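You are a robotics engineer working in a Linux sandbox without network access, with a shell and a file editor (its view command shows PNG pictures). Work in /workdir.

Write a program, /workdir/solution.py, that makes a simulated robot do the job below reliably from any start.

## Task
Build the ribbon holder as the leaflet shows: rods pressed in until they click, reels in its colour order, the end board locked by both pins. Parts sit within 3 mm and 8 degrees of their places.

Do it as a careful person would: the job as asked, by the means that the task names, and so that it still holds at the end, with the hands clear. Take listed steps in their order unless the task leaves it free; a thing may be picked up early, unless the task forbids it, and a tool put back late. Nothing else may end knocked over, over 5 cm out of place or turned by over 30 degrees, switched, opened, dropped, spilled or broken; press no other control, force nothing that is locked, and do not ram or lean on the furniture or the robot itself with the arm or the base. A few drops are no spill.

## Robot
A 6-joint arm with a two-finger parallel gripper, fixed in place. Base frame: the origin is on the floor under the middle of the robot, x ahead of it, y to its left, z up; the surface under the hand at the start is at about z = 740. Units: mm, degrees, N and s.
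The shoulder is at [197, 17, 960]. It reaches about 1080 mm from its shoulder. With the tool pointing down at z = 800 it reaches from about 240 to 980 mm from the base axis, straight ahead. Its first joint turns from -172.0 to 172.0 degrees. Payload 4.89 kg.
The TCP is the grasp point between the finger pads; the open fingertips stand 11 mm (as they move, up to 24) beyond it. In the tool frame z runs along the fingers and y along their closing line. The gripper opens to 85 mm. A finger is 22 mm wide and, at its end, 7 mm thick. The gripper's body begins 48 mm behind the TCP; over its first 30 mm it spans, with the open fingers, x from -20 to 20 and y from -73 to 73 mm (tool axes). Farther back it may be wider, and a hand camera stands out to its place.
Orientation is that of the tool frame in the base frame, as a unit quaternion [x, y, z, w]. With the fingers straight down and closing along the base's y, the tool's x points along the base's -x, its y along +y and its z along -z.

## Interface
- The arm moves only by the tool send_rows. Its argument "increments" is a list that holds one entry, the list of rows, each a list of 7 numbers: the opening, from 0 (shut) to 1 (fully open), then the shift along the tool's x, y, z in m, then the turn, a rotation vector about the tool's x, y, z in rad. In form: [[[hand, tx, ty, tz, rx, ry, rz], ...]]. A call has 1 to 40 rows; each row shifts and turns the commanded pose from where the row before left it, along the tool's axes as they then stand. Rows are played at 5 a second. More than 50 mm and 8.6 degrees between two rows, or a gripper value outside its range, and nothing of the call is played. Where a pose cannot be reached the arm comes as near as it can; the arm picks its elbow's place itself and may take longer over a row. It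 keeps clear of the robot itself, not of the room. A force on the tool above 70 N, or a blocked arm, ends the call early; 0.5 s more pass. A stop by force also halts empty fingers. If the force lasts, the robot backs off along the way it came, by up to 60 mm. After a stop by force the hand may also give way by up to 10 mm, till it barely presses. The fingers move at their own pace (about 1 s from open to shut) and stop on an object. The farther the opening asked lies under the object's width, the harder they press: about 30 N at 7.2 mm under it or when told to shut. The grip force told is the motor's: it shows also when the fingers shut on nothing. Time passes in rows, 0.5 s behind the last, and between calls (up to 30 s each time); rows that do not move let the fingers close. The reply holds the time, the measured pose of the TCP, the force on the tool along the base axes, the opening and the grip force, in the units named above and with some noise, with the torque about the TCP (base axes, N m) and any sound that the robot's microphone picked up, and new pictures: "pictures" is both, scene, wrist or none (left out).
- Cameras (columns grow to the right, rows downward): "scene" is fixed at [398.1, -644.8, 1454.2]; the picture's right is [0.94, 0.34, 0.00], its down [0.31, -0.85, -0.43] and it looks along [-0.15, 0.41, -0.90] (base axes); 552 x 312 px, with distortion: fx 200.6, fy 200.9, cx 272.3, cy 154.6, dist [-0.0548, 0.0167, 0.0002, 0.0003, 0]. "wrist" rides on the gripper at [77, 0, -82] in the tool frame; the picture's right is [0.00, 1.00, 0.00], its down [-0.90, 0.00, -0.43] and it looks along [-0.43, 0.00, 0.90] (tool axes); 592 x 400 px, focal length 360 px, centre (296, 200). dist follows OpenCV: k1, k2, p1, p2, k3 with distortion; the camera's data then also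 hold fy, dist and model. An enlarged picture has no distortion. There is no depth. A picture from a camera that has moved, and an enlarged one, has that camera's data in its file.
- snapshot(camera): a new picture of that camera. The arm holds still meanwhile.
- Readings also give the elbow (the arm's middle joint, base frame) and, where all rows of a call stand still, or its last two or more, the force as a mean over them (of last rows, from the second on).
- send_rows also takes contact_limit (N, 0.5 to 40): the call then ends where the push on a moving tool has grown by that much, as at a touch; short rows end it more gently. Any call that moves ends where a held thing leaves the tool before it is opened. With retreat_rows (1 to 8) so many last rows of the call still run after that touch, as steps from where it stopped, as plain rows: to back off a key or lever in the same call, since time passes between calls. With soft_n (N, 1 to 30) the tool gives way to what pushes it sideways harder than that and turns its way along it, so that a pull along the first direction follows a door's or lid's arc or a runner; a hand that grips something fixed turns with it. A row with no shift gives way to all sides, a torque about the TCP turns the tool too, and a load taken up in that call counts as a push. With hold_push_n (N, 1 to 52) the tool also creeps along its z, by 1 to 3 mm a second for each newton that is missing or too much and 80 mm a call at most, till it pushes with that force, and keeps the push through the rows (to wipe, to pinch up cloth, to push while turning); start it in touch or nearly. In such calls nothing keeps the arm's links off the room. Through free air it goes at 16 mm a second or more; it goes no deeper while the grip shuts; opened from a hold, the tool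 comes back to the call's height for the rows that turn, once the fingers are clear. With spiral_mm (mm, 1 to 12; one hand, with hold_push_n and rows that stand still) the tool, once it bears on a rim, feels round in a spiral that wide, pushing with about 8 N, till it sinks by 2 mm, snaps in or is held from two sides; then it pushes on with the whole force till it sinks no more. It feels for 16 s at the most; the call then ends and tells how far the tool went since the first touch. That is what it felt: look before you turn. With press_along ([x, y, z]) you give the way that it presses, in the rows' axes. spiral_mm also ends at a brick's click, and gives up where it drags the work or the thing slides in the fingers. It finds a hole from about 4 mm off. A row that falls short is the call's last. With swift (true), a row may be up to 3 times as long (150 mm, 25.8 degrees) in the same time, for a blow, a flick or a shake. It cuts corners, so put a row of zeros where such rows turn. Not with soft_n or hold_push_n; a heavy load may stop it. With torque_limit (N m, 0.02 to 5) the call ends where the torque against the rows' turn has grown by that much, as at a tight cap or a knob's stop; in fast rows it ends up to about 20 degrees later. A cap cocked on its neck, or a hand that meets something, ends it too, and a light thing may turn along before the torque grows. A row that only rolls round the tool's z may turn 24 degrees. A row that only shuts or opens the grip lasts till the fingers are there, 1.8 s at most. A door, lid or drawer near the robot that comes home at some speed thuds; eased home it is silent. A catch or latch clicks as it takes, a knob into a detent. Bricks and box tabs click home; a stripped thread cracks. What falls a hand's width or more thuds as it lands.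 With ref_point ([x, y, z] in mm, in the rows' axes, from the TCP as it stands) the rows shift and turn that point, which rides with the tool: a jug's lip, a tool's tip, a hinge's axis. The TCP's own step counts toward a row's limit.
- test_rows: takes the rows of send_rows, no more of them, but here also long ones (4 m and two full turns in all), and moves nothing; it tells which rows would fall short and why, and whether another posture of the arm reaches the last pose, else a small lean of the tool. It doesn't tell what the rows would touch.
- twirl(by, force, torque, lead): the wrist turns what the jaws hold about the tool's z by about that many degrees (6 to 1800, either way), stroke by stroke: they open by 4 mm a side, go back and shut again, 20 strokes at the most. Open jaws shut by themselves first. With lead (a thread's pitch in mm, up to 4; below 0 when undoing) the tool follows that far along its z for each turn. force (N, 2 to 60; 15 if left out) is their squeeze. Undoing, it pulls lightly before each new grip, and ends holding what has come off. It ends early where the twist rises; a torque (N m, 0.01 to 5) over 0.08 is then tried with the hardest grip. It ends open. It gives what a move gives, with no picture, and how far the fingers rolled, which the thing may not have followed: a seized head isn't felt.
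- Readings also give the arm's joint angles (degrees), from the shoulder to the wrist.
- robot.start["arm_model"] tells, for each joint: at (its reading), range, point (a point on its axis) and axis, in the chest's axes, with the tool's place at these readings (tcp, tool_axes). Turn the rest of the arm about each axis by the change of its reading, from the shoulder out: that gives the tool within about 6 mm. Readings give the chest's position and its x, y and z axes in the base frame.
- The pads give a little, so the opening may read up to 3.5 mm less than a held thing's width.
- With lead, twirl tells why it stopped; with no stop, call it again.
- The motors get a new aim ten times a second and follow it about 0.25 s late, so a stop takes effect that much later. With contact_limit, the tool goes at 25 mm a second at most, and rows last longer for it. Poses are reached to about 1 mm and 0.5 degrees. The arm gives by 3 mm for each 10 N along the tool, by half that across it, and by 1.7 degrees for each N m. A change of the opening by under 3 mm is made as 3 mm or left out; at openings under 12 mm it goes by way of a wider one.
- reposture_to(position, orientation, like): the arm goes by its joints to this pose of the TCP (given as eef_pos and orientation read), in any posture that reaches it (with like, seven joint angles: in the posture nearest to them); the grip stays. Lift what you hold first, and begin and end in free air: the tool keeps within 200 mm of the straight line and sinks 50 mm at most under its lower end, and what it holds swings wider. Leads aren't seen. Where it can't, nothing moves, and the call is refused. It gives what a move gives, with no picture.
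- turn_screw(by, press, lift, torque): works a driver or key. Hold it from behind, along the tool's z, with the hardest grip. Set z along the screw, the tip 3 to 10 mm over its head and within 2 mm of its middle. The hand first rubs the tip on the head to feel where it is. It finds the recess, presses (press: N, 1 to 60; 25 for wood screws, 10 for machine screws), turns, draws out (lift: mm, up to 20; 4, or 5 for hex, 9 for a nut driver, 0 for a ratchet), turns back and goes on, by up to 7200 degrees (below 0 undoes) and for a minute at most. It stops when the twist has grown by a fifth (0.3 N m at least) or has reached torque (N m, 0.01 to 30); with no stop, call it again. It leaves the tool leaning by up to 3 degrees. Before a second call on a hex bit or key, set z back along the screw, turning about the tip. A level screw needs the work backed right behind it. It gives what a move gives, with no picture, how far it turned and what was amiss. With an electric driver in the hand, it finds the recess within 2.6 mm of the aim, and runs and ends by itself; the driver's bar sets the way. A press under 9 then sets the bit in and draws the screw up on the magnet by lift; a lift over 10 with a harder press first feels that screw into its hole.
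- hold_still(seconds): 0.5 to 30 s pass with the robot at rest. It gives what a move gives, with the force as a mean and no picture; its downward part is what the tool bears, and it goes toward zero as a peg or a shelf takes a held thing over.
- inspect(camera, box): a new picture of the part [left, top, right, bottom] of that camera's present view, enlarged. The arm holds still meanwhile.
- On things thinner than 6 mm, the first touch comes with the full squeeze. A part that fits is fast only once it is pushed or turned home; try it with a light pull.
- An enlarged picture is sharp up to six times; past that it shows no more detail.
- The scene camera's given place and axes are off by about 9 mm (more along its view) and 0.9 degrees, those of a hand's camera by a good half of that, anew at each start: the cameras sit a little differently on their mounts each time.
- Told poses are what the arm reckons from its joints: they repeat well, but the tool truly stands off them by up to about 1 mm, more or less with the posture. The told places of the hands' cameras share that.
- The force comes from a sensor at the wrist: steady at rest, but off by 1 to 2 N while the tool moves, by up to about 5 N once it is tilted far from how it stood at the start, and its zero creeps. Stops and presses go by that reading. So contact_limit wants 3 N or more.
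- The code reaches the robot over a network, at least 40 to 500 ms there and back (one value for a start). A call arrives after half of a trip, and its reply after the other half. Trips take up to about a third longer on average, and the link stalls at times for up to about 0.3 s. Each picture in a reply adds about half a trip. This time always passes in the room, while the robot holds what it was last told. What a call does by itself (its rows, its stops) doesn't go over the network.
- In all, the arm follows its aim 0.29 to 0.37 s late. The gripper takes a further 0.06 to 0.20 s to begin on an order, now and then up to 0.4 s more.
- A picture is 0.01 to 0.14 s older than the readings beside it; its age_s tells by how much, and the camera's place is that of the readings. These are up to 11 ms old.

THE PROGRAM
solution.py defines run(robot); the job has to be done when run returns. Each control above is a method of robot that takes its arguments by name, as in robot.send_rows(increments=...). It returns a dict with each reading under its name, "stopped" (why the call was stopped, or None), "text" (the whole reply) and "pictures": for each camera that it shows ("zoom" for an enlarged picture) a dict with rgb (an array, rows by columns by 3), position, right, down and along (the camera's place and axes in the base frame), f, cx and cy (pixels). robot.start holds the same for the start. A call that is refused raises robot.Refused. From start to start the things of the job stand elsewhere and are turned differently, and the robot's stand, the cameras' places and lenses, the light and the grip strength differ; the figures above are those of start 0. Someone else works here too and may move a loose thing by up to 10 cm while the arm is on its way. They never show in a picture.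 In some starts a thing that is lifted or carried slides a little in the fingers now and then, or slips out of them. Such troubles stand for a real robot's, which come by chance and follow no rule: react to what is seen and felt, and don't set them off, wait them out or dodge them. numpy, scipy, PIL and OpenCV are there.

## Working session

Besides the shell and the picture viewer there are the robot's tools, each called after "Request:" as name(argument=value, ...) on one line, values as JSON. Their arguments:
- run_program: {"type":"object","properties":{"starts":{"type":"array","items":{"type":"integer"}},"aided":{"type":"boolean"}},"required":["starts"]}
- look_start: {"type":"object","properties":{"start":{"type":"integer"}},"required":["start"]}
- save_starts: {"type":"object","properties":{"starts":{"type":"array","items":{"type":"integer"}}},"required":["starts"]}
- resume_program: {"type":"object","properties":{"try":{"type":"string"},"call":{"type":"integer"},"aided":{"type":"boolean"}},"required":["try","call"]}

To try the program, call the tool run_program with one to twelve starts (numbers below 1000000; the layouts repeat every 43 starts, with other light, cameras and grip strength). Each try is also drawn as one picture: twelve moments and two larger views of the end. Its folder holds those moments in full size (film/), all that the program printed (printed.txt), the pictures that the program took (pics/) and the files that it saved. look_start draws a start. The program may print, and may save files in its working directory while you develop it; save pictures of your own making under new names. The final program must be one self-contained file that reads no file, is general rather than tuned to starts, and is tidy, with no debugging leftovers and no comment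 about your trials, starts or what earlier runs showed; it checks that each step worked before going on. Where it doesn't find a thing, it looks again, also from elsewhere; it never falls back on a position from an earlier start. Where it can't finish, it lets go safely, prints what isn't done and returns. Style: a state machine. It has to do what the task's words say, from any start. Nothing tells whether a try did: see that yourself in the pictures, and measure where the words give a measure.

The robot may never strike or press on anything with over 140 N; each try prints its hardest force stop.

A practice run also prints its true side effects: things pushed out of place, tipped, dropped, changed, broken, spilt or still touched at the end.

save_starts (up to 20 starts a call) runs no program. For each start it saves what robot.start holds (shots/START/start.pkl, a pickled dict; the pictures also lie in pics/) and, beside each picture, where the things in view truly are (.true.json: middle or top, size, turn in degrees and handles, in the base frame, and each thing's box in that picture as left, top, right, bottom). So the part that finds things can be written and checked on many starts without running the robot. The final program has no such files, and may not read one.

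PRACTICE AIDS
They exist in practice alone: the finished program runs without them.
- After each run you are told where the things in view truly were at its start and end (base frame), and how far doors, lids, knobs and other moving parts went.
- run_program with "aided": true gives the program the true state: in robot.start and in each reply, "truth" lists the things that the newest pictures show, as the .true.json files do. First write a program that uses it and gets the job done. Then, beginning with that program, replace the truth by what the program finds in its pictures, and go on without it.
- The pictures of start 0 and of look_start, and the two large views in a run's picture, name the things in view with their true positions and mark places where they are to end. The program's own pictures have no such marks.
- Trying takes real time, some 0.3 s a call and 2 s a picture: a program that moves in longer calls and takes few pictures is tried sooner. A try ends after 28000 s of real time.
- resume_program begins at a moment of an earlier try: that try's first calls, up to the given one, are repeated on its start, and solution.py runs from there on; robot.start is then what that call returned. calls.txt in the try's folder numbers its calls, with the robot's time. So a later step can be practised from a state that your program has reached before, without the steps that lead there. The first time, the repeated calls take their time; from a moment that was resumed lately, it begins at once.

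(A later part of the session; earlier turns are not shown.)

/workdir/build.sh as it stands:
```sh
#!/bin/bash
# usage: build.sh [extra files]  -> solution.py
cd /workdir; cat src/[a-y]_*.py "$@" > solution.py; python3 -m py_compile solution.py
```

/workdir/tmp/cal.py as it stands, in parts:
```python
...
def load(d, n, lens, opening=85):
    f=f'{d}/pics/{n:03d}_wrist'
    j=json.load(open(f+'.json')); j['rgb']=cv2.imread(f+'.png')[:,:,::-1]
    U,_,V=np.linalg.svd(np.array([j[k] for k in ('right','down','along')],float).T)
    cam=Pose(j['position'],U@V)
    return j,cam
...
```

```bash
cd /workdir && sed -n 333,620p src/h_job.py; cat tmp/tail.py; cat odd.py
```

```text
    def put_down(self):
        """Sets the held part down on bare table, to take it anew."""
        arm, thing = self.arm, self.thing
        for place in self.places():
            poses = self.route((place * self.held.inv()).shifted(50 * UP))
            if poses is not None:
                arm.glide(poses, 1, "wrist")
                self.measure(self.shot())
                tool = place * self.held.inv()
                arm.trim(tool.shifted(20 * UP))
                arm.feel(tool.shifted(-8 * UP), 4, 1.5)
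                self.release(0.5)
                thing.pose, thing.trust, self.step.failed = place, 2.0, []
                self.room.loose.insert(0, thing)
                return self.next_step
        return self.finish

    def release(self, lift=0.0):
        """Takes the load off the held part, opens the fingers a little and draws them away."""
        arm = self.arm
        arm.move(arm.pose.shifted(lift * UP))
        self.thing.pose, self.thing.shots, self.held = arm.pose * self.held, [], None
        arm.grip(self.grasp.off)
        arm.move(arm.aim * Pose((0, 0, -45)), pace=10)

    # ------------------------------------------------------------ states: mounting it

    def tool_at(self, shift):
        """The tool pose that has the held part at that shift from its place."""
        return self.site * self.mounting.shifted(np.array(shift, float)) * self.held.inv()

    def off_place(self):
        """The held part's present shift from its place."""
        return self.site.local((self.arm.pose * self.held).p) - self.mounting.p

    def measure(self, shot):
        """Finds in one shot how the part lies in the fingers, and the holder behind it. Returns whether it could."""
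        shape, tool = self.thing.shape, shot.tool
        share, pose = find_in_hand(shot, shape, tool * self.held)
        if share < 0.35:
            return False
        self.held = tool.inv() * pose
        others = [thing.body for thing in self.room.mounted] + [shape.at(pose)]
        guess = Guess(self.room.holder, (1.2, 1.2, 0.5), (0.05, 0.05, 0.25))
        self.site = fit_edges([shot], HOLDER, guess, (9, 7, 5, 4, 3, 2), others)
        return True

    def carry(self):
        """Brings the part before its place and measures it there, till the two agree."""
        shape, self.site = self.step.shape, self.room.holder
        for _ in range(3):
            self.mounting = self.mounting_for(self.held, 1.2) or self.mounting_for(self.held, 0.0)
            if self.mounting is None:
                break
            outside, entry = way_in(shape, self.mounting)
            self.go(self.tool_at(outside), "wrist")
            if not self.measure(self.shot()):
                break
            if self.tool_at(outside).near(self.arm.pose, 4, 3):
                self.arm.trim(self.tool_at(entry))
                return getattr(self, "fit_" + shape.kind)
        return self.put_down

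    def fit_rod(self):
        arm = self.arm
        arm.feel(self.tool_at((6, 0, 0)), 11, 3)
        if self.off_place()[0] > 10:
            return self.back_off
        self.step.clicked = "snap" in arm.heard
        arm.feel(self.tool_at((-9, 0, 0)), 24, 3)
        self.step.clicked |= "snap" in arm.heard
        return self.let_go

    def slide_on(self, height, limit):
        """Slides the held part along the rods, giving way where they push it aside, and trims it to its place."""
        arm, free = self.arm, self.arm.force
        for _ in range(5):
            arrived = arm.feel(self.tool_at((0, 0, height)), limit, 4)
            aside = (arm.force - free) @ self.site.R * (0, 1, 1)
            if arrived or self.off_place()[0] < 2 or np.linalg.norm(aside) < 1.5:
                break
            self.site = self.site.shifted(self.site.R @ unit(aside))
            arm.move(self.tool_at((self.off_place()[0], 0, height)))
        if arrived and 0.3 < abs(self.off_place()[0]) < 3:
            arm.aim, arm.agreed = arm.pose, 1
            arm.feel(self.tool_at(self.off_place() * (0, 1, 1)), limit, 4)
        return self.back_off if self.off_place()[0] > 5 else self.let_go

    def fit_reel(self):
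        return self.slide_on(0, 8)

    def fit_board(self):
        """Stands the board on the plate and grips it anew, which sets it level, then slides it over the rods."""
        arm = self.arm
        ahead = way_in(BOARD, self.mounting)[1][0]
        if arm.feel(self.tool_at((ahead, 0, -7)), 4, 1):
            return self.back_off
        standing = self.site * self.mounting.shifted(self.off_place() * (1, 1, 0))
        arm.grip(self.grasp.on + 5)
        if not arm.pose.near(standing * self.grasp.tool, 3, 3):
            arm.feel(standing * self.grasp.tool, 4, 3)
        arm.grip(0)
        self.held, arm.held_width = arm.pose.inv() * standing, arm.width
        arm.trim(self.tool_at((ahead, 0, 0.4)))
        return self.slide_on(0.4, 10)

    def fit_pin(self):
        """Lowers the pin into its hole. Where it stands on the rim, tries a little to each side."""
        arm = self.arm
        for x, y in ((0, 0), (1.1, 0), (-1.1, 0), (0, 1.1), (0, -1.1)):
            if x or y:
                arm.feel(self.tool_at((x, y, 16)), 20, 3)
            arm.feel(self.tool_at((x, y, -5)), 8, 1.5)
            if self.off_place()[2] < 5:
                return self.let_go
        return self.back_off

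    def back_off(self):
        """The part did not go in: draws it out again, to measure it again or to take it anew."""
        self.jams += 1
        entry = way_in(self.step.shape, self.mounting)[1]
        self.arm.feel(self.tool_at(self.off_place() * (1 + self.step.inward) - self.step.inward * np.abs(entry)), 20)
        return self.carry if self.jams < 3 and self.step.shape is not ROD else self.put_down

    def let_go(self):
        self.left_at = self.arm.pose
        self.release()
        return self.check

    def check(self):
        """Looks whether the part is in its place. If not, it is shifted there or else sought, to be taken anew."""
        room, step, proud = self.room, self.step, None
        for yaws in ((0, -30, 30), (-60, 60, -90)):
            shot = self.look_at(room.holder.at(step.place.p), 215, yaws) if proud is None else None
            proud = proud if shot is None else room.stands_proud(step, shot)
        if proud is not None:
            self.proud, (slack, most_presses) = proud, SEATING[step.shape.kind]
            if step.shape is BOARD and proud < -2.2 and self.left_at and not step.presses:
                return self.draw_back
            if proud < slack + 0.5 * step.presses and (step.clicked or step.shape is not ROD):
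                self.thing.pose, step.done = room.holder * step.place, True
                room.mounted.append(self.thing)
                return self.next_step
            if step.presses < most_presses:
                return self.press
        step.follow(self.thing.pose.p)
        return self.next_step

    def draw_back(self):
        """Takes the board again where it was let go, too far in, and draws it out to its place."""
        arm, tool, self.left_at = self.arm, self.left_at, None
        away = Pose((0, 0, -45))
        self.go(tool * away)
        if arm.feel(tool, 5) or arm.pose.gap(tool)[0] < 2.5:
            arm.grip(0)
            arm.feel(tool.shifted(-(self.proud + 0.5) * self.room.holder.R[:, 0]), 10, 1)
            arm.grip(self.grasp.off)
        arm.move(arm.aim * away, pace=10)
        return self.check

    def press(self):
        """Pushes the part the rest of its way with the shut fingers."""
        arm, step = self.arm, self.step
        step.presses += 1
        arm.grip(0)
        home, inward = self.room.holder * pusher(step), self.room.holder.R @ step.inward
        before = home.shifted(-(self.proud + 8) * inward)
        self.go(before.shifted(45 * UP))
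        arm.feel(before, 5)
        force, beyond = (38, 13) if step.shape is ROD else (10, 0.5)
        firm = not arm.feel(home.shifted(beyond * inward), force, 3)
        step.clicked |= firm or "snap" in arm.heard
        arm.move(before, before.shifted(45 * UP))
        return self.check

    # ------------------------------------------------------------ states: trouble, and the end

    def after_slip(self):
        """The part has left the fingers: it may have stayed on its way in, else it lies near."""
        arm, thing = self.arm, self.thing
        thing.pose, thing.shots, self.held = arm.pose * self.held, [], None
        arm.feel(arm.aim.shifted(45 * UP), 15)
        arm.grip(self.grasp.wide)
        off = self.room.holder.local(thing.pose.p) - self.step.place.p
        if np.linalg.norm(off) < np.linalg.norm(way_in(thing.shape, self.step.place)[1]):
            return self.check
        self.step.follow(thing.pose.p)
        return self.next_step

    def after_bump(self):
        """A move or a look has failed: rises clear and tries the step again."""
        self.bumps += 1
        if self.bumps > MOST_BUMPS:
            return self.finish if self.bumps < MOST_BUMPS + 4 else self.report
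        self.arm.feel(self.arm.aim.shifted(40 * UP), 15)
        if self.held is None:
            return self.next_step if self.steps[0].tries else self.seek_holder
        return self.carry if self.bumps % 2 and self.grasp.mounts else self.put_down

    def finish(self):
        """Leaves nothing in the hand and lifts it clear."""
        arm = self.arm
        if self.held is not None:
            arm.held_width = None
            arm.feel(Pose((*arm.aim.p[:2], TABLE_Z + 10), arm.aim.R), 4, 3)
            self.release(0.5)
        arm.feel(Pose((*arm.aim.p[:2], max(arm.aim.p[2], TABLE_Z + 200)), arm.aim.R), 10)
        return self.report

    def report(self):
        missing = [step.name for step in self.steps if not step.done]
        print("Not done: " + ", ".join(missing) if missing else "The ribbon holder is built.")
        return None


def run(robot):
    Job(robot).run()


# ---- development only
import pickle, time, re
np.set_printoptions(suppress=True, linewidth=200, precision=1)
_LOG = []; _out = open('trace.txt', 'w')
def say(*a):
    print(*a, file=_out, flush=True)
_run = run
def run(robot):
    job = Job(robot); now = {'state': ''}
    def traced(name):
        f = getattr(Job, name)
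        def g(self):
            now['state'] = name; t0 = time.process_time()
            say(f"[{self.arm.reply['time_s']:.0f}s c{calls[0]}] {name} {self.step.name if self.step else ''}")
            try:
                return f(self)
            except Exception as e:
                say('   EXC', type(e).__name__, self.arm.stopped, self.arm.heard); raise
        g.__name__ = name
        setattr(Job, name, g)
    calls = [0]
    for n in ('send_rows', 'test_rows', 'snapshot', 'inspect', 'hold_still'):
        def wrapped(f=getattr(robot, n), n=n, **k):
            calls[0] += 1
            r = f(**k)
            if n == 'send_rows' and (r.get('stopped') or 'heard' in r['text'] or 'contact_limit' in k or 'hold_push_n' in k):
                H = job.room.holder if job.room else Pose()
                say('     rows', len(k['increments'][0]), 'lim', k.get('contact_limit'), 'tcp', H.local(r['eef_pos']), 'off', None if job.held is None or job.mounting is None or job.site is None else job.site.local((Pose(r['eef_pos'], Rotation.from_quat(r['orientation']).as_matrix()) * job.held).p) - job.mounting.p, 'F', np.array(r['ft_force']) @ H.R, 'w', r['gripper_width'], (r.get('stopped') or '')[:70], [l for l in r['text'].splitlines() if l.startswith(('heard', 'spiral', 'felt'))])
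            if n == 'test_rows' and r.get('would fall short'):
                say('     refused', str(r.get('would fall short'))[:150], 'of', len(k['increments'][0]))
            return r
        setattr(robot, n, wrapped)
    import inspect as _i
    for name, f in list(vars(Job).items()):
        if callable(f) and len(_i.signature(f).parameters) == 1 and name not in ('run', 'shot', 'hand', 'grasps', '__init__', 'off_place', 'release', 'places', 'still_there'):
            traced(name)
    _shot = Job.shot
    def shot(self):
        r = self.arm.reply; p = dict(r['pictures']['wrist']); p['rgb'] = cv2.imencode('.png', p['rgb'])[1]
        room = self.room
        _LOG.append(dict(tag=now['state'], step=self.step.name if self.step else '', pic=p, eef=r['eef_pos'], quat=r['orientation'], width=r['gripper_width'], truth=r.get('truth'), call=calls[0],
                         mount=(self.lens.mount.p, self.lens.mount.R), balance=self.lens.balance, held=None if self.held is None else (self.held.p, self.held.R),
                         holder=room and (room.holder.p, room.holder.R), things=room and [(t.shape.kind, t.shape.colour, t.pose.p, t.pose.R, t in room.mounted) for t in room.loose + room.mounted]))
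        return _shot(self)
    Job.shot = shot
    def truth_near(p, kind):
        ts = [t for t in job.arm.reply.get('truth') or [] if kind in t['name'].split() and 'rest' not in t['name'] and 'cradle' not in t['name']]
        if not ts: return ''
        t = min(ts, key=lambda t: np.linalg.norm(np.array(t['centre']) - p))
        return f"true-est {(np.array(t['centre']) - p) @ job.room.holder.R} tilt {t['tilt']}"
    _confirm = Room.confirm
    def confirm(self, thing, shot):
        b = thing.pose; ok = _confirm(self, thing, shot)
        say('     confirm', ok, thing.shape.kind, self.holder.local(thing.pose.p), 'moved', np.round(b.gap(thing.pose), 1), 'axis', (thing.pose.R[:, 0] @ self.holder.R * 57.3), truth_near(thing.pose.p, thing.shape.kind))
        return ok
    Room.confirm = confirm
    _discover = Room.discover
    def discover(self, shape, shots, fallen=False):
        t = _discover(self, shape, shots, fallen)
        say('     discover', shape.kind, shape.colour, t and (self.holder.local(t.pose.p), len(t.shots), (t.pose.R[:, 0] @ self.holder.R * 57.3)), truth_near(t.pose.p, shape.kind) if t and fallen else '')
        return t
    Room.discover = discover
    _nr = Room.note_rest
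    def nr(self, board, shots):
        _nr(self, board, shots)
        say('     rest', self.rest and (self.holder.local(self.rest.p), round(wrap(heading(self.rest.R[:, 0]) - heading(self.holder.R[:, 0])))), [(self.rest.local(t.pose.p), len(t.shots)) for t in self.loose if t.shape is ROD])
    Room.note_rest = nr
    _fih = globals()['find_in_hand']
    def fih(*a):
        r = _fih(*a); now['share'] = r[0]; return r
    globals()['find_in_hand'] = fih
    _take = Job.take
    def take(self):
        g = self.grasp; t = self.thing.pose * g.tool
        say('     grasp', 'mounts' if g.mounts else 'NOTE pinch', g.on, g.wide, 'tcp', self.room.holder.local(t.p), 'z', t.R[:, 2] @ self.room.holder.R * 10, 'y', t.R[:, 1] @ self.room.holder.R * 10)
        return _take(self)
    Job.take = take
    _measure = Job.measure
    def measure(self, shot):
        b = self.held; r = _measure(self, shot)
        say('     measure', np.round(now['share'], 2), 'shift', self.held.p - b.p, 'turn', np.degrees(rotvec_of(self.held.R @ b.R.T)), 'holder', self.room.holder.local((self.site or self.room.holder).at((100, 0, 30))) - (100, 0, 30), 'w', self.arm.width, truth_near((shot.tool * self.held).p, self.thing.shape.kind))
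        return r
    Job.measure = measure
    _sp = Room.stands_proud
    def sp(self, step, shot):
        r = _sp(self, step, shot)
        say('     proud', r if r is None else round(r, 1), truth_near(self.holder.at(step.place.p), step.shape.kind))
        return r
    Room.stands_proud = sp
    try:
        job.run()
    finally:
        pickle.dump(_LOG, open('log.pkl', 'wb'))
        say('cpu', time.process_time())
import sys,re,glob
import numpy as np
def nums(s): return [float(x) for x in re.findall(r'-?\d+\.?\d*(?:e-?\d+)?',s)]
for d in sorted(sum((glob.glob(f'/workdir/runs/{a}*') for a in sys.argv[1:]),[]),key=lambda d:(d.split('/')[-1][:3],int(d.split('start')[-1]))):
    try: L=open(d+'/trace.txt').read().splitlines()
    except FileNotFoundError: continue
    print('==',d.split('/')[-1], L[-1][:12], L[-2][:30]); state=''
    for l in L:
        if l.startswith('['):
            state=l
            if re.search(r'\] (search|back_off|put_down|press|after_\w+|shove|upend\w*) ',l): print('  ',l)
        elif 'confirm False' in l or 'EXC' in l or 'proud None' in l or ('discover' in l and (l.strip().endswith('None') and 'survey' in state or not 'survey' in state and not l.strip().endswith('None'))) or 'thud' in l or 'NOTE' in l: print('  ',state[:40],'|',l.strip()[:170])
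        elif 'measure' in l:
            n=nums(l.split('measure')[1])
            te=nums(l.split('true-est')[1])[:3] if 'true-est' in l else [0]
            if n[0]<0.5 or max(map(abs,n[1:4]))>3 or max(map(abs,n[4:7]))>3 or max(map(abs,te))>2.6: print('  ',state[:40],'|',l.strip()[:170])
        elif 'confirm True' in l and 'true-est' in l and 'approach' in state:
            te=nums(l.split('true-est')[1])[:3]
            if max(map(abs,te))>2.5: print('  ',state[:40],'|',l.strip()[:170])
```

```bash
cd /workdir && sed -n 1,175p src/g_holds.py; sed -n 50,185p src/c_arm.py
```

```text
# ---------------------------------------------------------------- the steps and the ways to hold their parts

class Step:
    """One part of the leaflet, with its place in the holder's frame."""

    def __init__(self, name, shape, place):
        self.name, self.shape, self.place = name, shape, place
        self.inward = -UP if shape is PIN else np.array([-1.0, 0, 0])
        self.done = self.clicked = False
        self.tries = self.presses = 0
        self.lead = self.views = None
        self.searched, self.failed = [], []

    def follow(self, point):
        """Takes the point as where to look for the part next, unless it was twice sought there. Returns whether it did."""
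        if sum(np.linalg.norm((point - spot)[:2]) < 45 for spot in self.searched) < 2:
            self.lead = point
        return self.lead is not None


def leaflet_steps():
    sides = ((1, "far"), (-1, "near"))
    pin_axes = np.array([[0, 0, 1], [0, -1, 0], [1, 0, 0]], float)
    return ([Step(name + " rod", ROD, Pose((ROD_END - 68.5, side * ROD_Y, ROD_Z))) for side, name in sides]
            + [Step(colour + " reel", reel_shape(colour, width), Pose((x, side * ROD_Y, ROD_Z)))
               for colour, width, side, x in REELS]
            + [Step("end board", BOARD, Pose((BOARD_X, 0, PLATE_TOP + 36)))]
            + [Step(name + " pin", PIN, Pose((PIN_X, side * PIN_Y, PLATE_TOP + 10.5), pin_axes)) for side, name in sides])


# kind: the opening on the part, before taking it, and after letting it go
OPENINGS = {"rod": (12, 34, 24), "reel": (54, 70, 60), "board": (12, 30, 20), "pin": (17, 34, 25), "shut": (0, 0, 0)}


class Grasp:
    """A way to take a part: the tool's pose in the part's frame, the openings, and whether it serves to mount it."""

    def __init__(self, tool, on, wide, off, mounts):
        self.tool, self.on, self.wide, self.off, self.mounts = tool, on, wide, off, mounts


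def hold(kind, R, point, depth, turned=False):
    """The tool's pose in the part's frame, with the fingertips that far past a point of the part."""
    return Pose(point + (depth - fingertip(OPENINGS[kind][0])) * R[:, 2], R @ rot_z(180 * turned))


def holds(kind):
    """The ways to hold a part for mounting it, as (cost, tool pose in the part's frame)."""
    if kind == "rod":
        return [(abs(pitch) / 10 + 3 * turned + (depth < 8) + abs(x - 1) / 6,
                 hold(kind, hand_down(180, pitch), (x, 0, 0), depth, turned))
                for pitch, depth, x, turned in grid((0, 12, -12, 25), (8.5, 4.5, 2.5), (1, -12, 15), (0, 1))]
    if kind == "reel":
        return [(abs(pitch - 22) / 8 + 3 * turned + (12 - depth) / 2 + x / 4,
                 hold(kind, hand_down(180, pitch), (x, 0, 0), depth, turned))
                for pitch, depth, x, turned in grid((6, 14, 22, 30, 38, 46), (12, 7), (2, 4.5), (0, 1))]
    if kind == "board":
        return [(max(pitch / 4, -pitch / 10) + abs(y) / 10 + (19 - depth) / 2,
                 hold(kind, hand_down(90, pitch), (0, y, 36 - depth), 0))
                for pitch, depth, y in grid((0, 10, -10, 20, -20, 30, -30, 38, -38, 45, -45), (19, 15), (0, 8, -8))]
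    return [(abs(lean - 18) / 6 + 3 * turned + z / 2 + (x + 2) / 3,
             hold(kind, hand_down(180, 90 - lean), (x, 0, z), 0, turned))
            for lean, x, z, turned in grid((12, 18, 24, 32, 45, 55), (-2, 2, 6), (0, 1.5, 3, 4.5), (0, 1))]


def pinch_places(shape):
    """Where a part can be pinched just to shift it, as (point, closing line, width) in its frame."""
    x, y, z = np.eye(3)
    if shape is BOARD:
        return ([(along * y, z, 72) for along in (0, -18, 18, -36, 36)]
                + [(point, x, 12) for point in grid([0], (-66, -18, 18, 66), (-26, 0, 22))])
    if shape.kind == "reel":
        width = 2 * shape.corners[:, 0].max()
        return [(0 * x, y, 54), (8 * x, y, 54), (0 * x, x, width), (14 * z, x, width)]
    if shape is ROD:
        return [(along * x, y, 12) for along in (0, -18, 18, -36, 36, 54)]
    return [(3 * x, y, 17), (12 * x, y, 17), (6 * y, x, 43), (-6 * y, x, 43)]


def pinches(shape, pose):
    """The ways to pinch a part that lies at that pose, as (cost, tool pose in the part's frame, width)."""
    found = []
    for point, closing, width in pinch_places(shape):
        for side, lean, depth in grid((1, -1), (0, 22, -22, 45, -45), (12, 8, 5, 3)):
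            if abs(pose.R[2] @ closing) < 0.45:
                plumb = squared(side * closing, -pose.R[2]) @ rot_z(-90)
                R = plumb @ rot_y(lean)
                tip = point + (depth - 11 * abs(np.sin(np.radians(lean)))) * plumb[:, 2]
                tool = Pose(tip - fingertip(width) * R[:, 2], R)
                ranks = [rank for rank, _ in restings(shape, tool.inv(), width)]
                cost = np.linalg.norm(point) / 12 + abs(lean) / 22 + (12 - depth) / 4
                found += [(cost + 8 * min(ranks), tool, width)] if ranks else []
    return found


def restings(shape, held, width):
    """The ways to set a part, so held, on the table, as (rank, pose over a spot); low ranks are easier to take anew."""
    x, y, z = np.eye(3)
    closing, fingers = held.R[1:]
    side = unit(fingers * (0, 1, 1))
    downs = {"rod": [(0, side)], "pin": [(0, -x), (0.2, side)], "reel": [(0, side), (0.2, x), (0.2, -x)],
             "board": [(0, -z), (1, y), (1, -y), (2, x), (2, -x), (2, z)]}[shape.kind]
    found = []
    for rank, down in downs:
        if down @ fingers > 0.66 and abs(down @ closing) < 0.45:
            pose = Pose(R=squared(-UP, x) @ squared(down, closing).T)
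            pose = pose.shifted(-shape.bottom(pose) * UP)
            found += [(rank, pose)] if (pose * held.inv()).at(hand_points(width))[:, 2].min() > -3.5 else []
    return found


def rise(tool, height):
    """The tool's pose that much higher, along a line between its pads."""
    return tool.shifted(height * unit(UP - tool.R[2, 1] * tool.R[:, 1]))


def likenesses(kind, pose, holder):
    """The poses that a part might as well be said to have, as (cost, pose)."""
    if kind == "board":
        return [(0.5 * (R[:, 0] @ holder.R[:, 0] > 0), Pose(pose.p, R)) for R in (pose.R, pose.R @ rot_z(180))]
    found = []
    for axis in (pose.R[:, 0], -pose.R[:, 0])[:1 + (kind == "reel")]:
        standing = abs(axis[2]) > 0.7
        R = squared(axis, holder.R[:, 0] if standing else UP)
        backward = 0 if standing else 1.5 * (1 - axis @ holder.R[:, 0])
        rolls = np.arange(-165, 181, 15) if standing else np.arange(-20, 21, 10)
        found += [(backward + abs(roll) / (50 if standing else 6), Pose(pose.p, R @ rot_x(roll))) for roll in rolls]
    return found


def mountings(step, partway):
    """The poses, in the holder's frame, in which a part may be let go, the best first. A reel may be left partway on."""
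    kind, outward = step.shape.kind, -np.sign(step.place.p[1])
    if kind == "board":
        return [step.place * Pose(R=rot_z(flip)) for flip in (180, 0)]
    rolls = {"rod": (0, 12, -12), "reel": (10, 0, 20, -10), "pin": (0, 12, -12, 24, -24)}[kind]
    shortfalls = (0, 3, 7, 12) if kind == "reel" and partway else (0,)
    return [step.place * Pose((short, 0, 0), rot_x(outward * roll)) for short in shortfalls for roll in rolls]


def way_in(shape, mounting):
    """Shifts from a part's place, in the holder's frame: where it is measured, and where it starts going in."""
    if shape is PIN:
        return np.array([12.0, 0, 22]), np.array([0.0, 0, 16])
    if shape is BOARD:
        return np.array([68.0, 0, 38]), np.array([26.0, 0, 7])
    ahead = 18.0 if shape is ROD else ROD_END + shape.corners[:, 0].max() + 4 - mounting.p[0]
    return np.array([ahead + 8, 0, 0]), np.array([ahead, 0, 0])


def pusher(step):
    """The pose, in the holder's frame, in which the shut fingers touch a part that is in its place."""
    reach = step.shape.corners[:, 0].max()
    tip, pitch = {"rod": ((reach + 11, 0, -6), 8), "reel": ((reach + 11, 0, 11), 8),
                  "board": ((reach + 11, 0, -29), 14), "pin": ((4, 0, reach + 0.5), 8)}[step.shape.kind]
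    return hold("shut", hand_down(180, pitch), step.place.p + tip, 0)


def viewpoint(target, distance, yaw, pitch):
    """The tool pose that has the target a little above the middle of the hand camera's picture."""
    R = hand_down(yaw, pitch)
    return Pose(target - R @ (distance * CAMERA.R @ unit((0, -0.1, 1)) + CAMERA.p), R)


class Bumped(Exception):
    """A move through free air ended early."""


class Slipped(Exception):
    """The held part has left the fingers."""


class Arm:
    """Turns poses into rows and keeps track of the commanded pose."""

    def __init__(self, robot):
        self.robot = robot
        self.kinematics = Kinematics(robot.start)
        self.read(robot.start)
        self.aim, self.agreed = self.pose, 1
        self.opening = min(self.width, FULL_OPENING)
        self.held_width = None

    def read(self, reply):
        self.reply = reply
        self.pose = Pose(reply["eef_pos"], Rotation.from_quat(reply["orientation"]).as_matrix())
        self.width = float(reply["gripper_width"])
        self.force = np.array(reply["ft_force"], float)
        self.stopped = reply.get("stopped")
        self.heard = " ".join(line for line in reply["text"].splitlines() if line.startswith("heard"))

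    def steps(self, start, goal, pace):
        distance, angle = start.gap(goal)
        count = int(np.ceil(max(distance / pace, angle / 7.5, 1e-6)))
        return [start.toward(goal, (k + 1) / count) for k in range(count)]

    def rows(self, poses):
        rows = [np.r_[self.opening / FULL_OPENING, here.local(there.p) / 1000, rotvec_of(here.R.T @ there.R)]
                for here, there in zip([self.aim] + poses, poses)]
        return [np.round(rows, 7).tolist()]

    def allows(self, poses):
        """Asks the robot whether it can follow the poses without meeting itself."""
        poses = [pose for before, pose in zip([None] + poses, poses) if pose is not before]
        poses = [poses[k] for k in np.unique(np.linspace(len(poses) - 1, 0, 40).round().astype(int))]
        try:
            return not self.robot.test_rows(increments=self.rows(poses)).get("would fall short")
        except self.robot.Refused:
            return False

    def play(self, poses, rest=0, pictures="none", **options):
        """Sends one row for each pose. Returns False where the robot stopped early."""
        poses = list(poses) + [poses[-1]] * rest
        for first in range(0, len(poses), 40):
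            batch, last = poses[first:first + 40], first + 40 >= len(poses)
            self.read(self.robot.send_rows(increments=self.rows(batch), pictures=pictures if last else "none", **options))
            short = self.stopped or "out of reach" in self.reply["text"]
            self.aim, self.agreed = (self.pose, 1) if short else (batch[-1], self.agreed)
            if self.held_width is not None and self.width < self.held_width - 5.5:
                self.held_width = None
                raise Slipped()
            if short:
                return False
        return True

    def glide(self, poses, rest=0, pictures="none"):
        """Goes through free air."""
        if not self.play(poses, rest, pictures):
            raise Bumped()
        self.agreed += 1
        self.aim = self.aim.toward(self.pose, max(1.0 / self.agreed, 0.2) if self.aim.near(self.pose, 3, 2) else 1.0)

    def move(self, *waypoints, pace=20.0, rest=0, pictures="none"):
        """Goes through free air along straight lines, pausing at the corners."""
        poses, here = [], self.aim
        for goal in waypoints:
            poses += [here] * (2 if poses else 0) + self.steps(here, goal, pace)
            here = goal
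        self.glide(poses, rest, pictures)

    def trim(self, goal):
        """Goes to goal and makes up for what the arm then stands off it."""
        self.move(goal, rest=1)
        for _ in range(2):
            if not self.pose.near(goal, 0.4, 0.35):
                self.aim, self.agreed = self.pose, 1
                self.move(goal, rest=1)

    def swing(self, start, goal, pace):
        """Poses from start to goal that pass round the base and turn the hand the way its joint allows."""
        centre = self.kinematics.centre
        a, b = start.p - centre, goal.p - centre
        sweep = wrap(heading(b) - heading(a))
        yaw = wrap(heading(goal.R[:, 1]) - heading(start.R[:, 1]))
        first, last = self.kinematics.solve(start), self.kinematics.solve(goal)
        if first is not None and last is not None:
            allowed = (last[0] - first[0]) - (last[5] - first[5])
            yaw = allowed + wrap(yaw - allowed)
        level = Pose(goal.p, rot_z(-yaw) @ goal.R)
        distance, tilt = start.gap(level)
        round_base = np.hypot(*(a + b)[:2]) / 2 < 380 and abs(sweep) > 30
        if round_base:
            distance += np.radians(abs(sweep)) * np.hypot(*b[:2]) / 2
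        count = int(np.ceil(max(distance / pace, np.hypot(tilt, yaw) / 7.5, 1e-6)))
        poses = []
        for share in np.arange(1, count + 1) / count:
            pose = start.toward(level, share)
            if round_base:
                pose.p = centre + rot_z(sweep * share) @ (a + share * (rot_z(-sweep) @ b - a))
            poses.append(Pose(pose.p, rot_z(yaw * share) @ pose.R))
        return poses

    def feel(self, goal, limit, pace=5.0, pictures="none", **options):
        """Goes slowly straight to goal. Returns False where it met something first."""
        start = self.aim
        if self.play(self.steps(start, goal, pace), 1, pictures, contact_limit=limit, **options):
            return True
        if "on the row's line" in (self.stopped or ""):
            way = goal.p - start.p
            self.aim = start.toward(goal, (self.pose.p - start.p) @ way / max(way @ way, 1e-6))
        return False

    def grip(self, opening, pictures="none"):
        self.opening, self.held_width = float(np.clip(opening, 0, FULL_OPENING)), None
        self.play([self.aim], 1, pictures)
```

```bash
cd /workdir && cp solution.py tmp/final_v7.py && md5sum solution.py && ./build.sh tmp/tail.py && for s in 226222 925689 25450 882306 871645 345167 272317; do echo "$s: $(ls runs/041_start$s/pics/*_wrist.png | xargs -n1 basename | cut -d_ -f1 | tr '\n' ' ')"; done
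```

```text
b26506ff6dacd30f0d6df805dd25ccee  solution.py
226222: 000 002 004 007 009 011 014 016 018 021 023 026 029 031 033 041 054 056 058 066 079 081 083 091 101 103 106 113 124 126 129 136 147 149 151 158 169 171 173 180 190 192 194 201 212 214 216 223 233 235 237 244 261 263 265 272 282 284 286 293 302 
925689: 000 002 004 007 009 011 014 016 018 021 023 026 029 031 033 041 054 056 059 066 079 081 083 091 103 106 108 115 127 129 132 139 150 152 154 161 173 175 177 184 193 195 197 199 201 204 206 213 224 226 228 235 246 248 250 256 273 275 277 283 293 295 298 304 312 
25450: 000 002 004 007 009 012 014 017 019 022 024 027 030 032 035 042 055 057 060 067 080 082 084 092 101 103 106 113 118 120 122 125 127 134 146 148 150 157 169 171 173 180 190 192 194 201 212 214 216 223 234 236 238 245 256 258 260 266 282 285 287 293 303 305 307 314 323 
882306: 000 002 004 006 009 011 014 016 018 021 023 026 029 031 033 041 051 054 056 064 077 079 081 089 100 102 105 112 122 124 127 134 145 148 150 157 166 168 170 177 189 191 193 200 204 206 208 211 213 220 231 233 235 242 253 255 257 265 267 285 288 290 296 306 308 310 317 326 
871645: 000 002 004 007 009 012 014 017 019 022 024 027 030 032 035 037 045 058 061 063 071 084 086 089 096 108 111 113 120 132 134 137 144 155 157 160 167 177 179 181 188 199 202 204 210 221 224 226 232 235 245 248 250 256 261 263 265 267 269 276 291 293 295 302 312 314 316 322 332 
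345167: 000 002 004 007 009 012 014 017 019 022 024 027 030 032 035 038 041 048 061 063 066 068 071 074 077 084 096 098 101 108 119 121 124 131 141 144 146 153 164 166 168 175 186 188 190 197 207 216 218 220 226 236 238 241 247 257 259 261 263 265 267 270 272 279 294 296 298 305 313 315 318 324 334 
272317: 000 002 004 007 009 012 014 017 019 022 025 028 030 033 035 043 056 059 061 069 082 084 086 094 105 107 110 117 123 125 128 130 132 135 137 144 147 156 158 160 167 175 177 180 186 197 199 201 207 219 221 223 229 240 242 245 251 259 261 263 271 287 289 292 294 296 298 300 307 317 319 321 327 337 
```

Request:
run_program(starts=[93278,272317,345167,871645])

```text
start 93278: the program ran to its end; ended at 574 s after 291 calls; force stops 0; side effects: none; picture: runs/042_start93278/film.png
truly, at the start (base frame, mm): locking pin middle [444.0, 456.0, 761.0], turned -3.0 degrees; locking pin middle [406.0, 251.0, 766.0], turned -125.0 degrees; end board middle [310.0, 216.0, 791.0], turned -125.0 degrees; red ribbon reel middle [417.0, 857.0, 776.0], turned 168.0 degrees; yellow ribbon reel middle [320.0, 763.0, 776.0], turned 168.0 degrees; green ribbon reel middle [422.0, 917.0, 776.0], turned 168.0 degrees; blue ribbon reel middle [326.0, 835.0, 776.0], turned 168.0 degrees; purple ribbon reel middle [406.0, 736.0, 776.0], turned 168.0 degrees; orange ribbon reel middle [332.0, 907.0, 776.0], turned 168.0 degrees; pink ribbon reel middle [412.0, 798.0, 776.0], turned 168.0 degrees; holder rod middle [323.0, 328.0, 771.0], turned 53.0 degrees; holder rod middle [365.0, 298.0, 771.0], turned 53.0 degrees
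truly, at the end (base frame, mm): locking pin middle [487.0, 522.0, 764.0], turned -2.0 degrees; locking pin middle [363.0, 522.0, 764.0], turned -139.0 degrees; end board middle [425.0, 538.0, 790.0], turned -90.0 degrees; red ribbon reel middle [387.0, 636.0, 791.0], turned 0.0 degrees; yellow ribbon reel middle [387.0, 610.0, 791.0], turned 1.0 degrees; green ribbon reel middle [387.0, 583.0, 791.0], turned -180.0 degrees; blue ribbon reel middle [387.0, 557.0, 791.0], turned 1.0 degrees; purple ribbon reel middle [463.0, 632.0, 791.0], turned 23.0 degrees; orange ribbon reel middle [463.0, 597.0, 791.0], turned 179.0 degrees; pink ribbon reel middle [463.0, 562.0, 791.0], turned 179.0 degrees; holder rod middle [387.0, 593.0, 792.0], turned 2.0 degrees; holder rod middle [463.0, 593.0, 792.0], turned 12.0 degrees; rod rest middle [352.0, 275.0, 755.0], turned -125.0 degrees; ribbon holder leaflet middle [627.0, 665.0, 873.0], turned -94.0 degrees; reel cradle middle [370.0, 831.0, 748.0], turned -95.0 degrees
The ribbon holder is built.

start 272317: the program ran to its end; ended at 499 s after 266 calls; force stops 0; side effects: none; picture: runs/042_start272317/film.png
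truly, at the start (base frame, mm): locking pin middle [347.0, -578.0, 761.0], turned 1.0 degrees; locking pin middle [193.0, -546.0, 761.0], turned -5.0 degrees; end board middle [109.0, -422.0, 791.0], turned 179.0 degrees; red ribbon reel middle [741.0, -579.0, 776.0], turned 86.0 degrees; yellow ribbon reel middle [634.0, -497.0, 776.0], turned 86.0 degrees; green ribbon reel middle [801.0, -576.0, 776.0], turned 86.0 degrees; blue ribbon reel middle [706.0, -493.0, 776.0], turned 86.0 degrees; purple ribbon reel middle [619.0, -586.0, 776.0], turned 86.0 degrees; orange ribbon reel middle [778.0, -489.0, 776.0], turned 86.0 degrees; pink ribbon reel middle [682.0, -583.0, 776.0], turned 86.0 degrees; holder rod middle [208.0, -370.0, 771.0], turned -3.0 degrees; holder rod middle [208.0, -422.0, 771.0], turned -3.0 degrees
truly, at the end (base frame, mm): locking pin middle [422.0, -587.0, 764.0], turned 0.0 degrees; locking pin middle [422.0, -463.0, 764.0], turned -4.0 degrees; end board middle [438.0, -525.0, 790.0], turned -180.0 degrees; red ribbon reel middle [536.0, -487.0, 791.0], turned 86.0 degrees; yellow ribbon reel middle [510.0, -487.0, 791.0], turned 85.0 degrees; green ribbon reel middle [484.0, -487.0, 791.0], turned 86.0 degrees; blue ribbon reel middle [457.0, -487.0, 791.0], turned 85.0 degrees; purple ribbon reel middle [531.0, -563.0, 791.0], turned 87.0 degrees; orange ribbon reel middle [496.0, -563.0, 791.0], turned 87.0 degrees; pink ribbon reel middle [462.0, -563.0, 791.0], turned 86.0 degrees; holder rod middle [493.0, -487.0, 792.0], turned 86.0 degrees; holder rod middle [493.0, -563.0, 792.0], turned 86.0 degrees; rod rest middle [181.0, -423.0, 755.0], turned 179.0 degrees; reel cradle middle [709.0, -537.0, 748.0], turned -177.0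 degrees; ribbon holder leaflet middle [352.0, -806.0, 873.0], turned -175.0 degrees
The ribbon holder is built.

start 345167: the program ran to its end; ended at 545 s after 283 calls; force stops 0; side effects: none; picture: runs/042_start345167/film.png
truly, at the start (base frame, mm): locking pin middle [610.0, -231.0, 761.0], turned -42.0 degrees; locking pin middle [592.0, -282.0, 761.0], turned -174.0 degrees; end board middle [461.0, -403.0, 791.0], turned -86.0 degrees; red ribbon reel middle [665.0, 314.0, 776.0], turned 175.0 degrees; yellow ribbon reel middle [582.0, 208.0, 776.0], turned 175.0 degrees; green ribbon reel middle [662.0, 374.0, 776.0], turned 175.0 degrees; blue ribbon reel middle [579.0, 280.0, 776.0], turned 175.0 degrees; purple ribbon reel middle [671.0, 192.0, 776.0], turned 175.0 degrees; orange ribbon reel middle [575.0, 352.0, 776.0], turned 175.0 degrees; pink ribbon reel middle [668.0, 255.0, 776.0], turned 175.0 degrees; holder rod middle [400.0, -308.0, 771.0], turned 92.0 degrees; holder rod middle [452.0, -304.0, 771.0], turned 92.0 degrees; ribbon holder leaflet middle [818.0, -90.0, 873.0], turned -96.0 degrees; rod rest middle [456.0, -331.0, 755.0], turned -86.0 degrees
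truly, at the end (base frame, mm): locking pin middle [637.0, -78.0, 764.0], turned -42.0 degrees; locking pin middle [513.0, -78.0, 764.0], turned -174.0 degrees; end board middle [575.0, -63.0, 790.0], turned -90.0 degrees; red ribbon reel middle [537.0, 36.0, 791.0], turned 1.0 degrees; yellow ribbon reel middle [537.0, 9.0, 791.0], turned 1.0 degrees; green ribbon reel middle [537.0, -17.0, 791.0], turned 1.0 degrees; blue ribbon reel middle [537.0, -42.0, 791.0], turned 1.0 degrees; purple ribbon reel middle [613.0, 32.0, 791.0], turned 180.0 degrees; orange ribbon reel middle [613.0, -3.0, 791.0], turned 4.0 degrees; pink ribbon reel middle [613.0, -38.0, 791.0], turned 5.0 degrees; holder rod middle [537.0, -6.0, 792.0], turned 1.0 degrees; holder rod middle [613.0, -6.0, 792.0], turned 2.0 degrees; rod rest middle [456.0, -331.0, 755.0], turned -86.0 degrees; ribbon holder leaflet middle [818.0, -90.0, 873.0], turned -96.0 degrees; reel cradle middle [623.0, 282.0, 748.0], turned -87.0 degrees
The ribbon holder is built.

start 871645: the program ran to its end; ended at 645 s after 317 calls; force stops 0; side effects: none; picture: runs/042_start871645/film.png
truly, at the start (base frame, mm): locking pin middle [393.0, -522.0, 761.0], turned 111.0 degrees; locking pin middle [270.0, -613.0, 766.0], turned 179.0 degrees; end board middle [187.0, -554.0, 791.0], turned 179.0 degrees; red ribbon reel middle [844.0, -520.0, 776.0], turned 108.0 degrees; yellow ribbon reel middle [714.0, -485.0, 776.0], turned 108.0 degrees; green ribbon reel middle [898.0, -494.0, 776.0], turned 108.0 degrees; blue ribbon reel middle [779.0, -453.0, 776.0], turned 108.0 degrees; purple ribbon reel middle [734.0, -573.0, 776.0], turned 108.0 degrees; orange ribbon reel middle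 [844.0, -422.0, 776.0], turned 108.0 degrees; pink ribbon reel middle [791.0, -545.0, 776.0], turned 108.0 degrees; holder rod middle [286.0, -501.0, 771.0], turned -2.0 degrees; holder rod middle [285.0, -553.0, 771.0], turned -2.0 degrees
truly, at the end (base frame, mm): locking pin middle [472.0, -463.0, 764.0], turned -100.0 degrees; locking pin middle [472.0, -587.0, 764.0], turned 179.0 degrees; end board middle [488.0, -525.0, 790.0], turned 0.0 degrees; red ribbon reel middle [586.0, -487.0, 791.0], turned -88.0 degrees; yellow ribbon reel middle [560.0, -487.0, 791.0], turned -88.0 degrees; green ribbon reel middle [533.0, -487.0, 791.0], turned -88.0 degrees; blue ribbon reel middle [506.0, -487.0, 791.0], turned -88.0 degrees; purple ribbon reel middle [581.0, -563.0, 791.0], turned 80.0 degrees; orange ribbon reel middle [547.0, -563.0, 791.0], turned 91.0 degrees; pink ribbon reel middle [512.0, -563.0, 791.0], turned 89.0 degrees; holder rod middle [543.0, -487.0, 792.0], turned -88.0 degrees; holder rod middle [543.0, -563.0, 792.0], turned 79.0 degrees; rod rest middle [259.0, -555.0, 755.0], turned 179.0 degrees; ribbon holder leaflet middle [446.0, -814.0, 873.0], turned 165.0 degrees; reel cradle middle [798.0, -493.0, 748.0], turned -154.0 degrees
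The ribbon holder is built.
```

```bash
cd /workdir && ./build.sh && md5sum solution.py && python3 odd.py 042; grep -n "green reel" -A6 runs/042_start93278/trace.txt | cut -c1-220 | head -90
```

```text
b26506ff6dacd30f0d6df805dd25ccee  solution.py
== 042_start93278 cpu 24.12798 [574s c291] report 
   [80s c46] search near rod
   [80s c46] search near rod | discover rod pale wood (array([ 320.6, -102.7,   30.7]), 3, array([-46.8,  33.1,  -0.2]))
   [333s c176] carry green reel | rows 22 lim None tcp [-135.   -15.   140.3] off [-205.4   23.7   80.1] F [ 0.4  1.  -1. ] w 0.0 stopped in row 8: the held thing left the tool; the commanded pose is  ['h
   [333s c176] carry green reel | EXC Slipped stopped in row 8: the held thing left the tool; the commanded pose is now the measured one heard: thud
   [336s c178] after_slip green reel
   [342s c180] search green reel
   [342s c180] search green reel | discover reel green (array([  -3.9, -145.4,   25.7]), 2, array([-51.8, -24.4,   0. ]))
   [354s c186] search green reel
   [354s c186] search green reel | discover reel green (array([  -4.1, -145. ,   26.1]), 3, array([-51.7, -24.8,   0.4]))
== 042_start272317 cpu 19.95658 [498s c266] report 
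   [299s c168] carry green reel | measure 0.73 shift [0.4 1.1 0.1] turn [-0.  -3.9  0.1] holder [-0.8 -0.2  0.5] w 53.6
== 042_start345167 cpu 24.95384 [545s c283] report 
   [18s c14] survey  | discover board white None
   [34s c22] search far rod
   [34s c22] search far rod | discover rod pale wood (array([ 354. , -123.3,   30. ]), 3, array([-57.2,  -3.8,   0.2]))
   [90s c50] search near rod
   [90s c50] search near rod | discover rod pale wood (array([ 357.5, -175.3,   29.8]), 3, array([-57.2,  -3.8,  -0.1]))
   [391s c212] search end board
   [391s c212] search end board | discover board white (array([ 451.8, -114.6,   49.8]), 3, array([-57.2,  -3.9,   0.2]))
== 042_start871645 cpu 27.86228 [645s c317] report 
   [169s c92] carry orange reel | EXC Slipped stopped in row 21: the held thing left the tool; the commanded pose is now the measured one
   [174s c94] after_slip orange reel
   [180s c96] search orange reel
   [180s c96] search orange reel | discover reel orange (array([193.5,  18.9,  27.8]), 3, array([-54.7, -17.2,   0. ]))
   [197s c104] approach orange reel | grasp NOTE pinch 34.0 47.0 tcp [193.3  20.   38.6] z [  0.1  -0.  -10. ] y [-9.5 -3.  -0.1]
   [210s c110] put_down orange reel
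   [210s c110] put_down orange reel | EXC Slipped stopped in row 5: the held thing left the tool; the commanded pose is now the measured one
   [212s c112] after_slip orange reel
   [218s c114] search orange reel
   [218s c114] search orange reel | discover reel orange (array([192.1,  23.2,  28.2]), 3, array([-54.8, -16.6,  -0.1]))
   [236s c122] approach orange reel | grasp NOTE pinch 34.0 47.0 tcp [192.4  23.5  38.3] z [  0.  -0. -10.] y [-9.6 -2.9 -0. ]
   [250s c128] put_down orange reel
   [580s c291] locate near pin | confirm False pin [206.   -2.7  20.8] moved [0. 0.] axis [ 0.2  0.1 57.3]
   [584s c293] search near pin
   [584s c293] search near pin | discover pin red (array([196.1, -51.9,   9.4]), 3, array([ -9.1, -56.6,   0.1]))
143:[319s c168] locate green reel
144-     confirm True reel [-267.6   -3.5   35.8] moved [6.4 1. ] axis [-57.1   4.4   0. ] 
145:[322s c170] approach green reel
146-     confirm True reel [-267.5   -2.6   35.6] moved [0.9 0.6] axis [57.1 -5.   0.1] 
147-     grasp mounts 54 70 tcp [-262.4   -3.1   43.4] z [-3.7  0.4 -9.3] y [ -0.9 -10.   -0. ]
148:[325s c172] take green reel
149-     rows 10 lim 5 tcp [-262.6   -3.1   43.8] off None F [ 0.6  0.4 -0.8] w 70.1  []
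150-     rows 6 lim 20 tcp [-263.    -3.4   66. ] off [-306.5   35.     5.4] F [-0.1  0.9 -1.2] w 53.6  []
151:[333s c176] carry green reel
152-     rows 22 lim None tcp [-135.   -15.   140.3] off [-205.4   23.7   80.1] F [ 0.4  1.  -1. ] w 0.0 stopped in row 8: the held thing left the tool; the commanded pose is  ['heard: thud']
153-   EXC Slipped stopped in row 8: the held thing left the tool; the commanded pose is now the measured one heard: thud
154:[336s c178] after_slip green reel
155-     rows 10 lim 15 tcp [-134.9  -15.3  185.3] off None F [ 0.3  0.7 -1.4] w 0.0  []
156:[342s c180] next_step green reel
157:[342s c180] search green reel
158-     discover reel green (array([  -3.9, -145.4,   25.7]), 2, array([-51.8, -24.4,   0. ])) 
159:[354s c186] next_step green reel
160:[354s c186] search green reel
161-     discover reel green (array([  -4.1, -145. ,   26.1]), 3, array([-51.7, -24.8,   0.4])) 
162:[369s c192] next_step green reel
163:[369s c192] locate green reel
164-     confirm True reel [  -4.  -145.1   26.8] moved [0.7 0.4] axis [-51.5 -25.1   0.2] 
165:[375s c194] approach green reel
166-     confirm True reel [  -4.1 -144.5   26.1] moved [0.9 0.4] axis [51.6 24.8  0.1] 
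167-     grasp mounts 54 70 tcp [   0.2 -144.1   34.1] z [-2.9  0.5 -9.6] y [ 4.3 -8.9 -1.8]
168:[378s c196] take green reel
169-     rows 10 lim 5 tcp [  -0.3 -144.1   34. ] off None F [ 0.   0.2 -0.7] w 70.4  []
170-     rows 6 lim 20 tcp [   1.7 -147.1   55.8] off [ -67.8 -109.4   -4.2] F [ 0.   0.7 -1.5] w 53.6  []
171:[387s c200] carry green reel
172-     measure 0.77 shift [-0.6 -0.1  0.3] turn [-0.   0.6  0.2] holder [-0.8 -0.1  0.4] w 53.6 
173:[393s c203] fit_reel green reel
174-     rows 20 lim 8 tcp [ 69.1 -39.5  60.6] off [ 0.  -0.   0.2] F [ 0.6  0.7 -1.3] w 53.6  []
175:[398s c204] let_go green reel
176:[403s c207] check green reel
177-     proud -0.4 
178:[405s c209] next_step green reel
179-[405s c209] locate blue reel
180-     confirm True reel [-185.7  -98.7   35.6] moved [0.8 0.5] axis [-57.1   4.7   0. ] 
181-[408s c211] approach blue reel
182-     confirm True reel [-185.3  -98.8   35.2] moved [0.6 0.3] axis [57.1 -5.   0. ] 
183-     grasp mounts 54 70 tcp [-180.2  -99.2   43. ] z [-3.7  0.4 -9.3] y [ -0.9 -10.   -0. ]
184-[410s c213] take blue reel
```

```bash
cd /workdir && sed -n 176,226p runs/041_start93278/calls.txt | tr '\n' ';'; echo; for n in 211 216 225 232 234 236 247 251; do echo $n $(python3 -c "
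import json;d=json.load(open('runs/041_start93278/pics/${n}_wrist.json'));print(d['position'],d['along'])"); done
```

```text
176 336.5 s test_rows;177 342.1 s send_rows;178 345.2 s send_rows;179 347.5 s send_rows;180 347.9 s test_rows;181 349.8 s send_rows;182 350.3 s test_rows;183 353.7 s send_rows;184 354.2 s test_rows;185 359.8 s send_rows;186 362.1 s test_rows;187 365.9 s send_rows;188 366.5 s test_rows;189 372.7 s send_rows;190 374.1 s send_rows;191 377.0 s send_rows;192 379.0 s send_rows;193 381.1 s send_rows;194 381.6 s test_rows;195 389.8 s send_rows;196 390.9 s test_rows;197 394.0 s send_rows;198 395.4 s test_rows;199 398.6 s send_rows;200 401.0 s send_rows;201 402.4 s send_rows;202 403.7 s send_rows;203 406.3 s send_rows;204 407.5 s send_rows;205 408.7 s send_rows;206 410.1 s send_rows;207 411.8 s send_rows;208 412.1 s test_rows;209 413.9 s send_rows;210 417.0 s send_rows;211 419.5 s send_rows;212 419.8 s test_rows;213 422.4 s send_rows;214 422.8 s test_rows;215 426.2 s send_rows;216 426.7 s test_rows;217 432.2 s send_rows;218 435.4 s test_rows;219 439.1 s send_rows;220 439.9 s test_rows;221 445.3 s send_rows;222 446.7 s send_rows;223 449.7 s send_rows;224 452.1 s send_rows;225 453.6 s send_rows;226 455.8 s send_rows;
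211 [377.4, 392.2, 845.8] [0.1125, 0.7388, -0.6645]
216 [340.3, 373.0, 1050.8] [0.174, 0.4776, -0.8612]
225 [397.8, 420.2, 923.7] [0.0038, 0.3218, -0.9468]
232 [385.6, 376.4, 800.4] [0.0535, 0.9483, -0.3129]
234 [384.4, 373.2, 802.5] [0.0534, 0.9555, -0.29]
236 [386.0, 371.3, 796.5] [0.0401, 0.9748, -0.2197]
247 [387.5, 398.6, 858.9] [0.0398, 0.9742, -0.2218]
251 [342.9, 401.4, 1050.8] [0.1738, 0.4791, -0.8604]
```

```bash
cd /workdir && cat > solution.py <<'EOF'
def run(robot):
    s = robot.start
    print({k: s.get(k) for k in ("time_s", "eef_pos", "orientation", "ft_force", "gripper_width", "grip_force", "stopped")})
    print(s["text"][:600])
    r = robot.snapshot(camera="wrist")
    for t in r.get("truth") or []:
        if "green" in t["name"] or "rod" in t["name"] or "yellow" in t["name"]:
            print(t["name"], t["centre"], t.get("tilt"), t.get("turn"))
EOF
```

```text
(no output)
```

Request:
resume_program(try="041_start93278", call=203, aided=true)

```text
start 93278: the program ran to its end; ended at 407 s after 1 calls; force stops 0; side effects: rh end is still touched; rh green is still touched; picture: runs/043_start93278/film.png
truly, at the start (base frame, mm): locking pin middle [444.0, 456.0, 761.0], turned -3.0 degrees; locking pin middle [406.0, 251.0, 766.0], turned -125.0 degrees; end board middle [310.0, 216.0, 791.0], turned -125.0 degrees; red ribbon reel middle [417.0, 857.0, 776.0], turned 168.0 degrees; yellow ribbon reel middle [320.0, 763.0, 776.0], turned 168.0 degrees; green ribbon reel middle [422.0, 917.0, 776.0], turned 168.0 degrees; blue ribbon reel middle [326.0, 835.0, 776.0], turned 168.0 degrees; purple ribbon reel middle [406.0, 736.0, 776.0], turned 168.0 degrees; orange ribbon reel middle [332.0, 907.0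, 776.0], turned 168.0 degrees; pink ribbon reel middle [412.0, 798.0, 776.0], turned 168.0 degrees; holder rod middle [323.0, 328.0, 771.0], turned 53.0 degrees; holder rod middle [365.0, 298.0, 771.0], turned 53.0 degrees
truly, at the end (base frame, mm): locking pin middle [444.0, 456.0, 761.0], turned -3.0 degrees; locking pin middle [406.0, 253.0, 765.0], turned -125.0 degrees; end board middle [310.0, 217.0, 791.0], turned -125.0 degrees; red ribbon reel middle [387.0, 636.0, 791.0], turned -2.0 degrees; yellow ribbon reel middle [387.0, 610.0, 791.0], turned -4.0 degrees; green ribbon reel middle [387.0, 527.0, 794.0], turned -2.0 degrees; blue ribbon reel middle [326.0, 835.0, 776.0], turned -142.0 degrees; purple ribbon reel middle [463.0, 632.0, 791.0], turned 178.0 degrees; orange ribbon reel middle [463.0, 596.0, 791.0], turned 3.0 degrees; pink ribbon reel middle [463.0, 562.0, 791.0], turned 179.0 degrees; holder rod middle [387.0, 593.0, 792.0], turned -15.0 degrees; holder rod middle [463.0, 593.0, 792.0], turned 2.0 degrees; rod rest middle [352.0, 276.0, 755.0], turned -125.0 degrees; ribbon holder leaflet middle [627.0, 665.0, 873.0], turned -94.0 degrees; reel cradle middle [370.0, 831.0, 748.0], turned -95.0 degrees
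{'time_s': 406.3, 'eef_pos': [384.8, 510.0, 808.1], 'orientation': [0.661, -0.608, -0.252, -0.361], 'ft_force': [1.1, 0.6, -8.0], 'gripper_width': 53.6, 'grip_force': 37.1, 'stopped': 'stopped in row 7: the arm was blocked (forearm on something outside); the commanded pose is now the measured one'}
time_s: 406.3
eef_pos: [384.8, 510.0, 808.1]
orientation: [0.661, -0.608, -0.252, -0.361]
ft_force: [1.1, 0.6, -8.0]
wrist_torque: [0.44, 0.12, 0.22]
gripper_width: 53.6
grip_force: 37.1
joint angles: [29.2, 40.6, 0.0, 130.4, 208.7, 50.8, -51.8]
elbow: [297.9, 141.0, 1283.1]
joints allow a turn about the tool's z of: [220.0, -120.0]
the forearm leant on something, up to 50 N
chest position: [0.2, 0.4, 959.9]
chest axes: [[1.0, 0.0, -0.0002], [0.0, 1.0, -0.0002], [0.0002, 0.0002, 1.0]]
hardest press of base, trunk or arm so far: 36 N
stops so far: 1
stopped in row 7: the arm was blocked (forear
yellow ribbon reel [387.0, 610.0, 792.0] 89 None
green ribbon reel [387.0, 527.0, 795.0] 91 None
holder rod [387.0, 593.0, 793.0] 89 None
holder rod [463.0, 593.0, 792.0] 90 None
rod rest [352.0, 276.0, 755.0] 0 None
```

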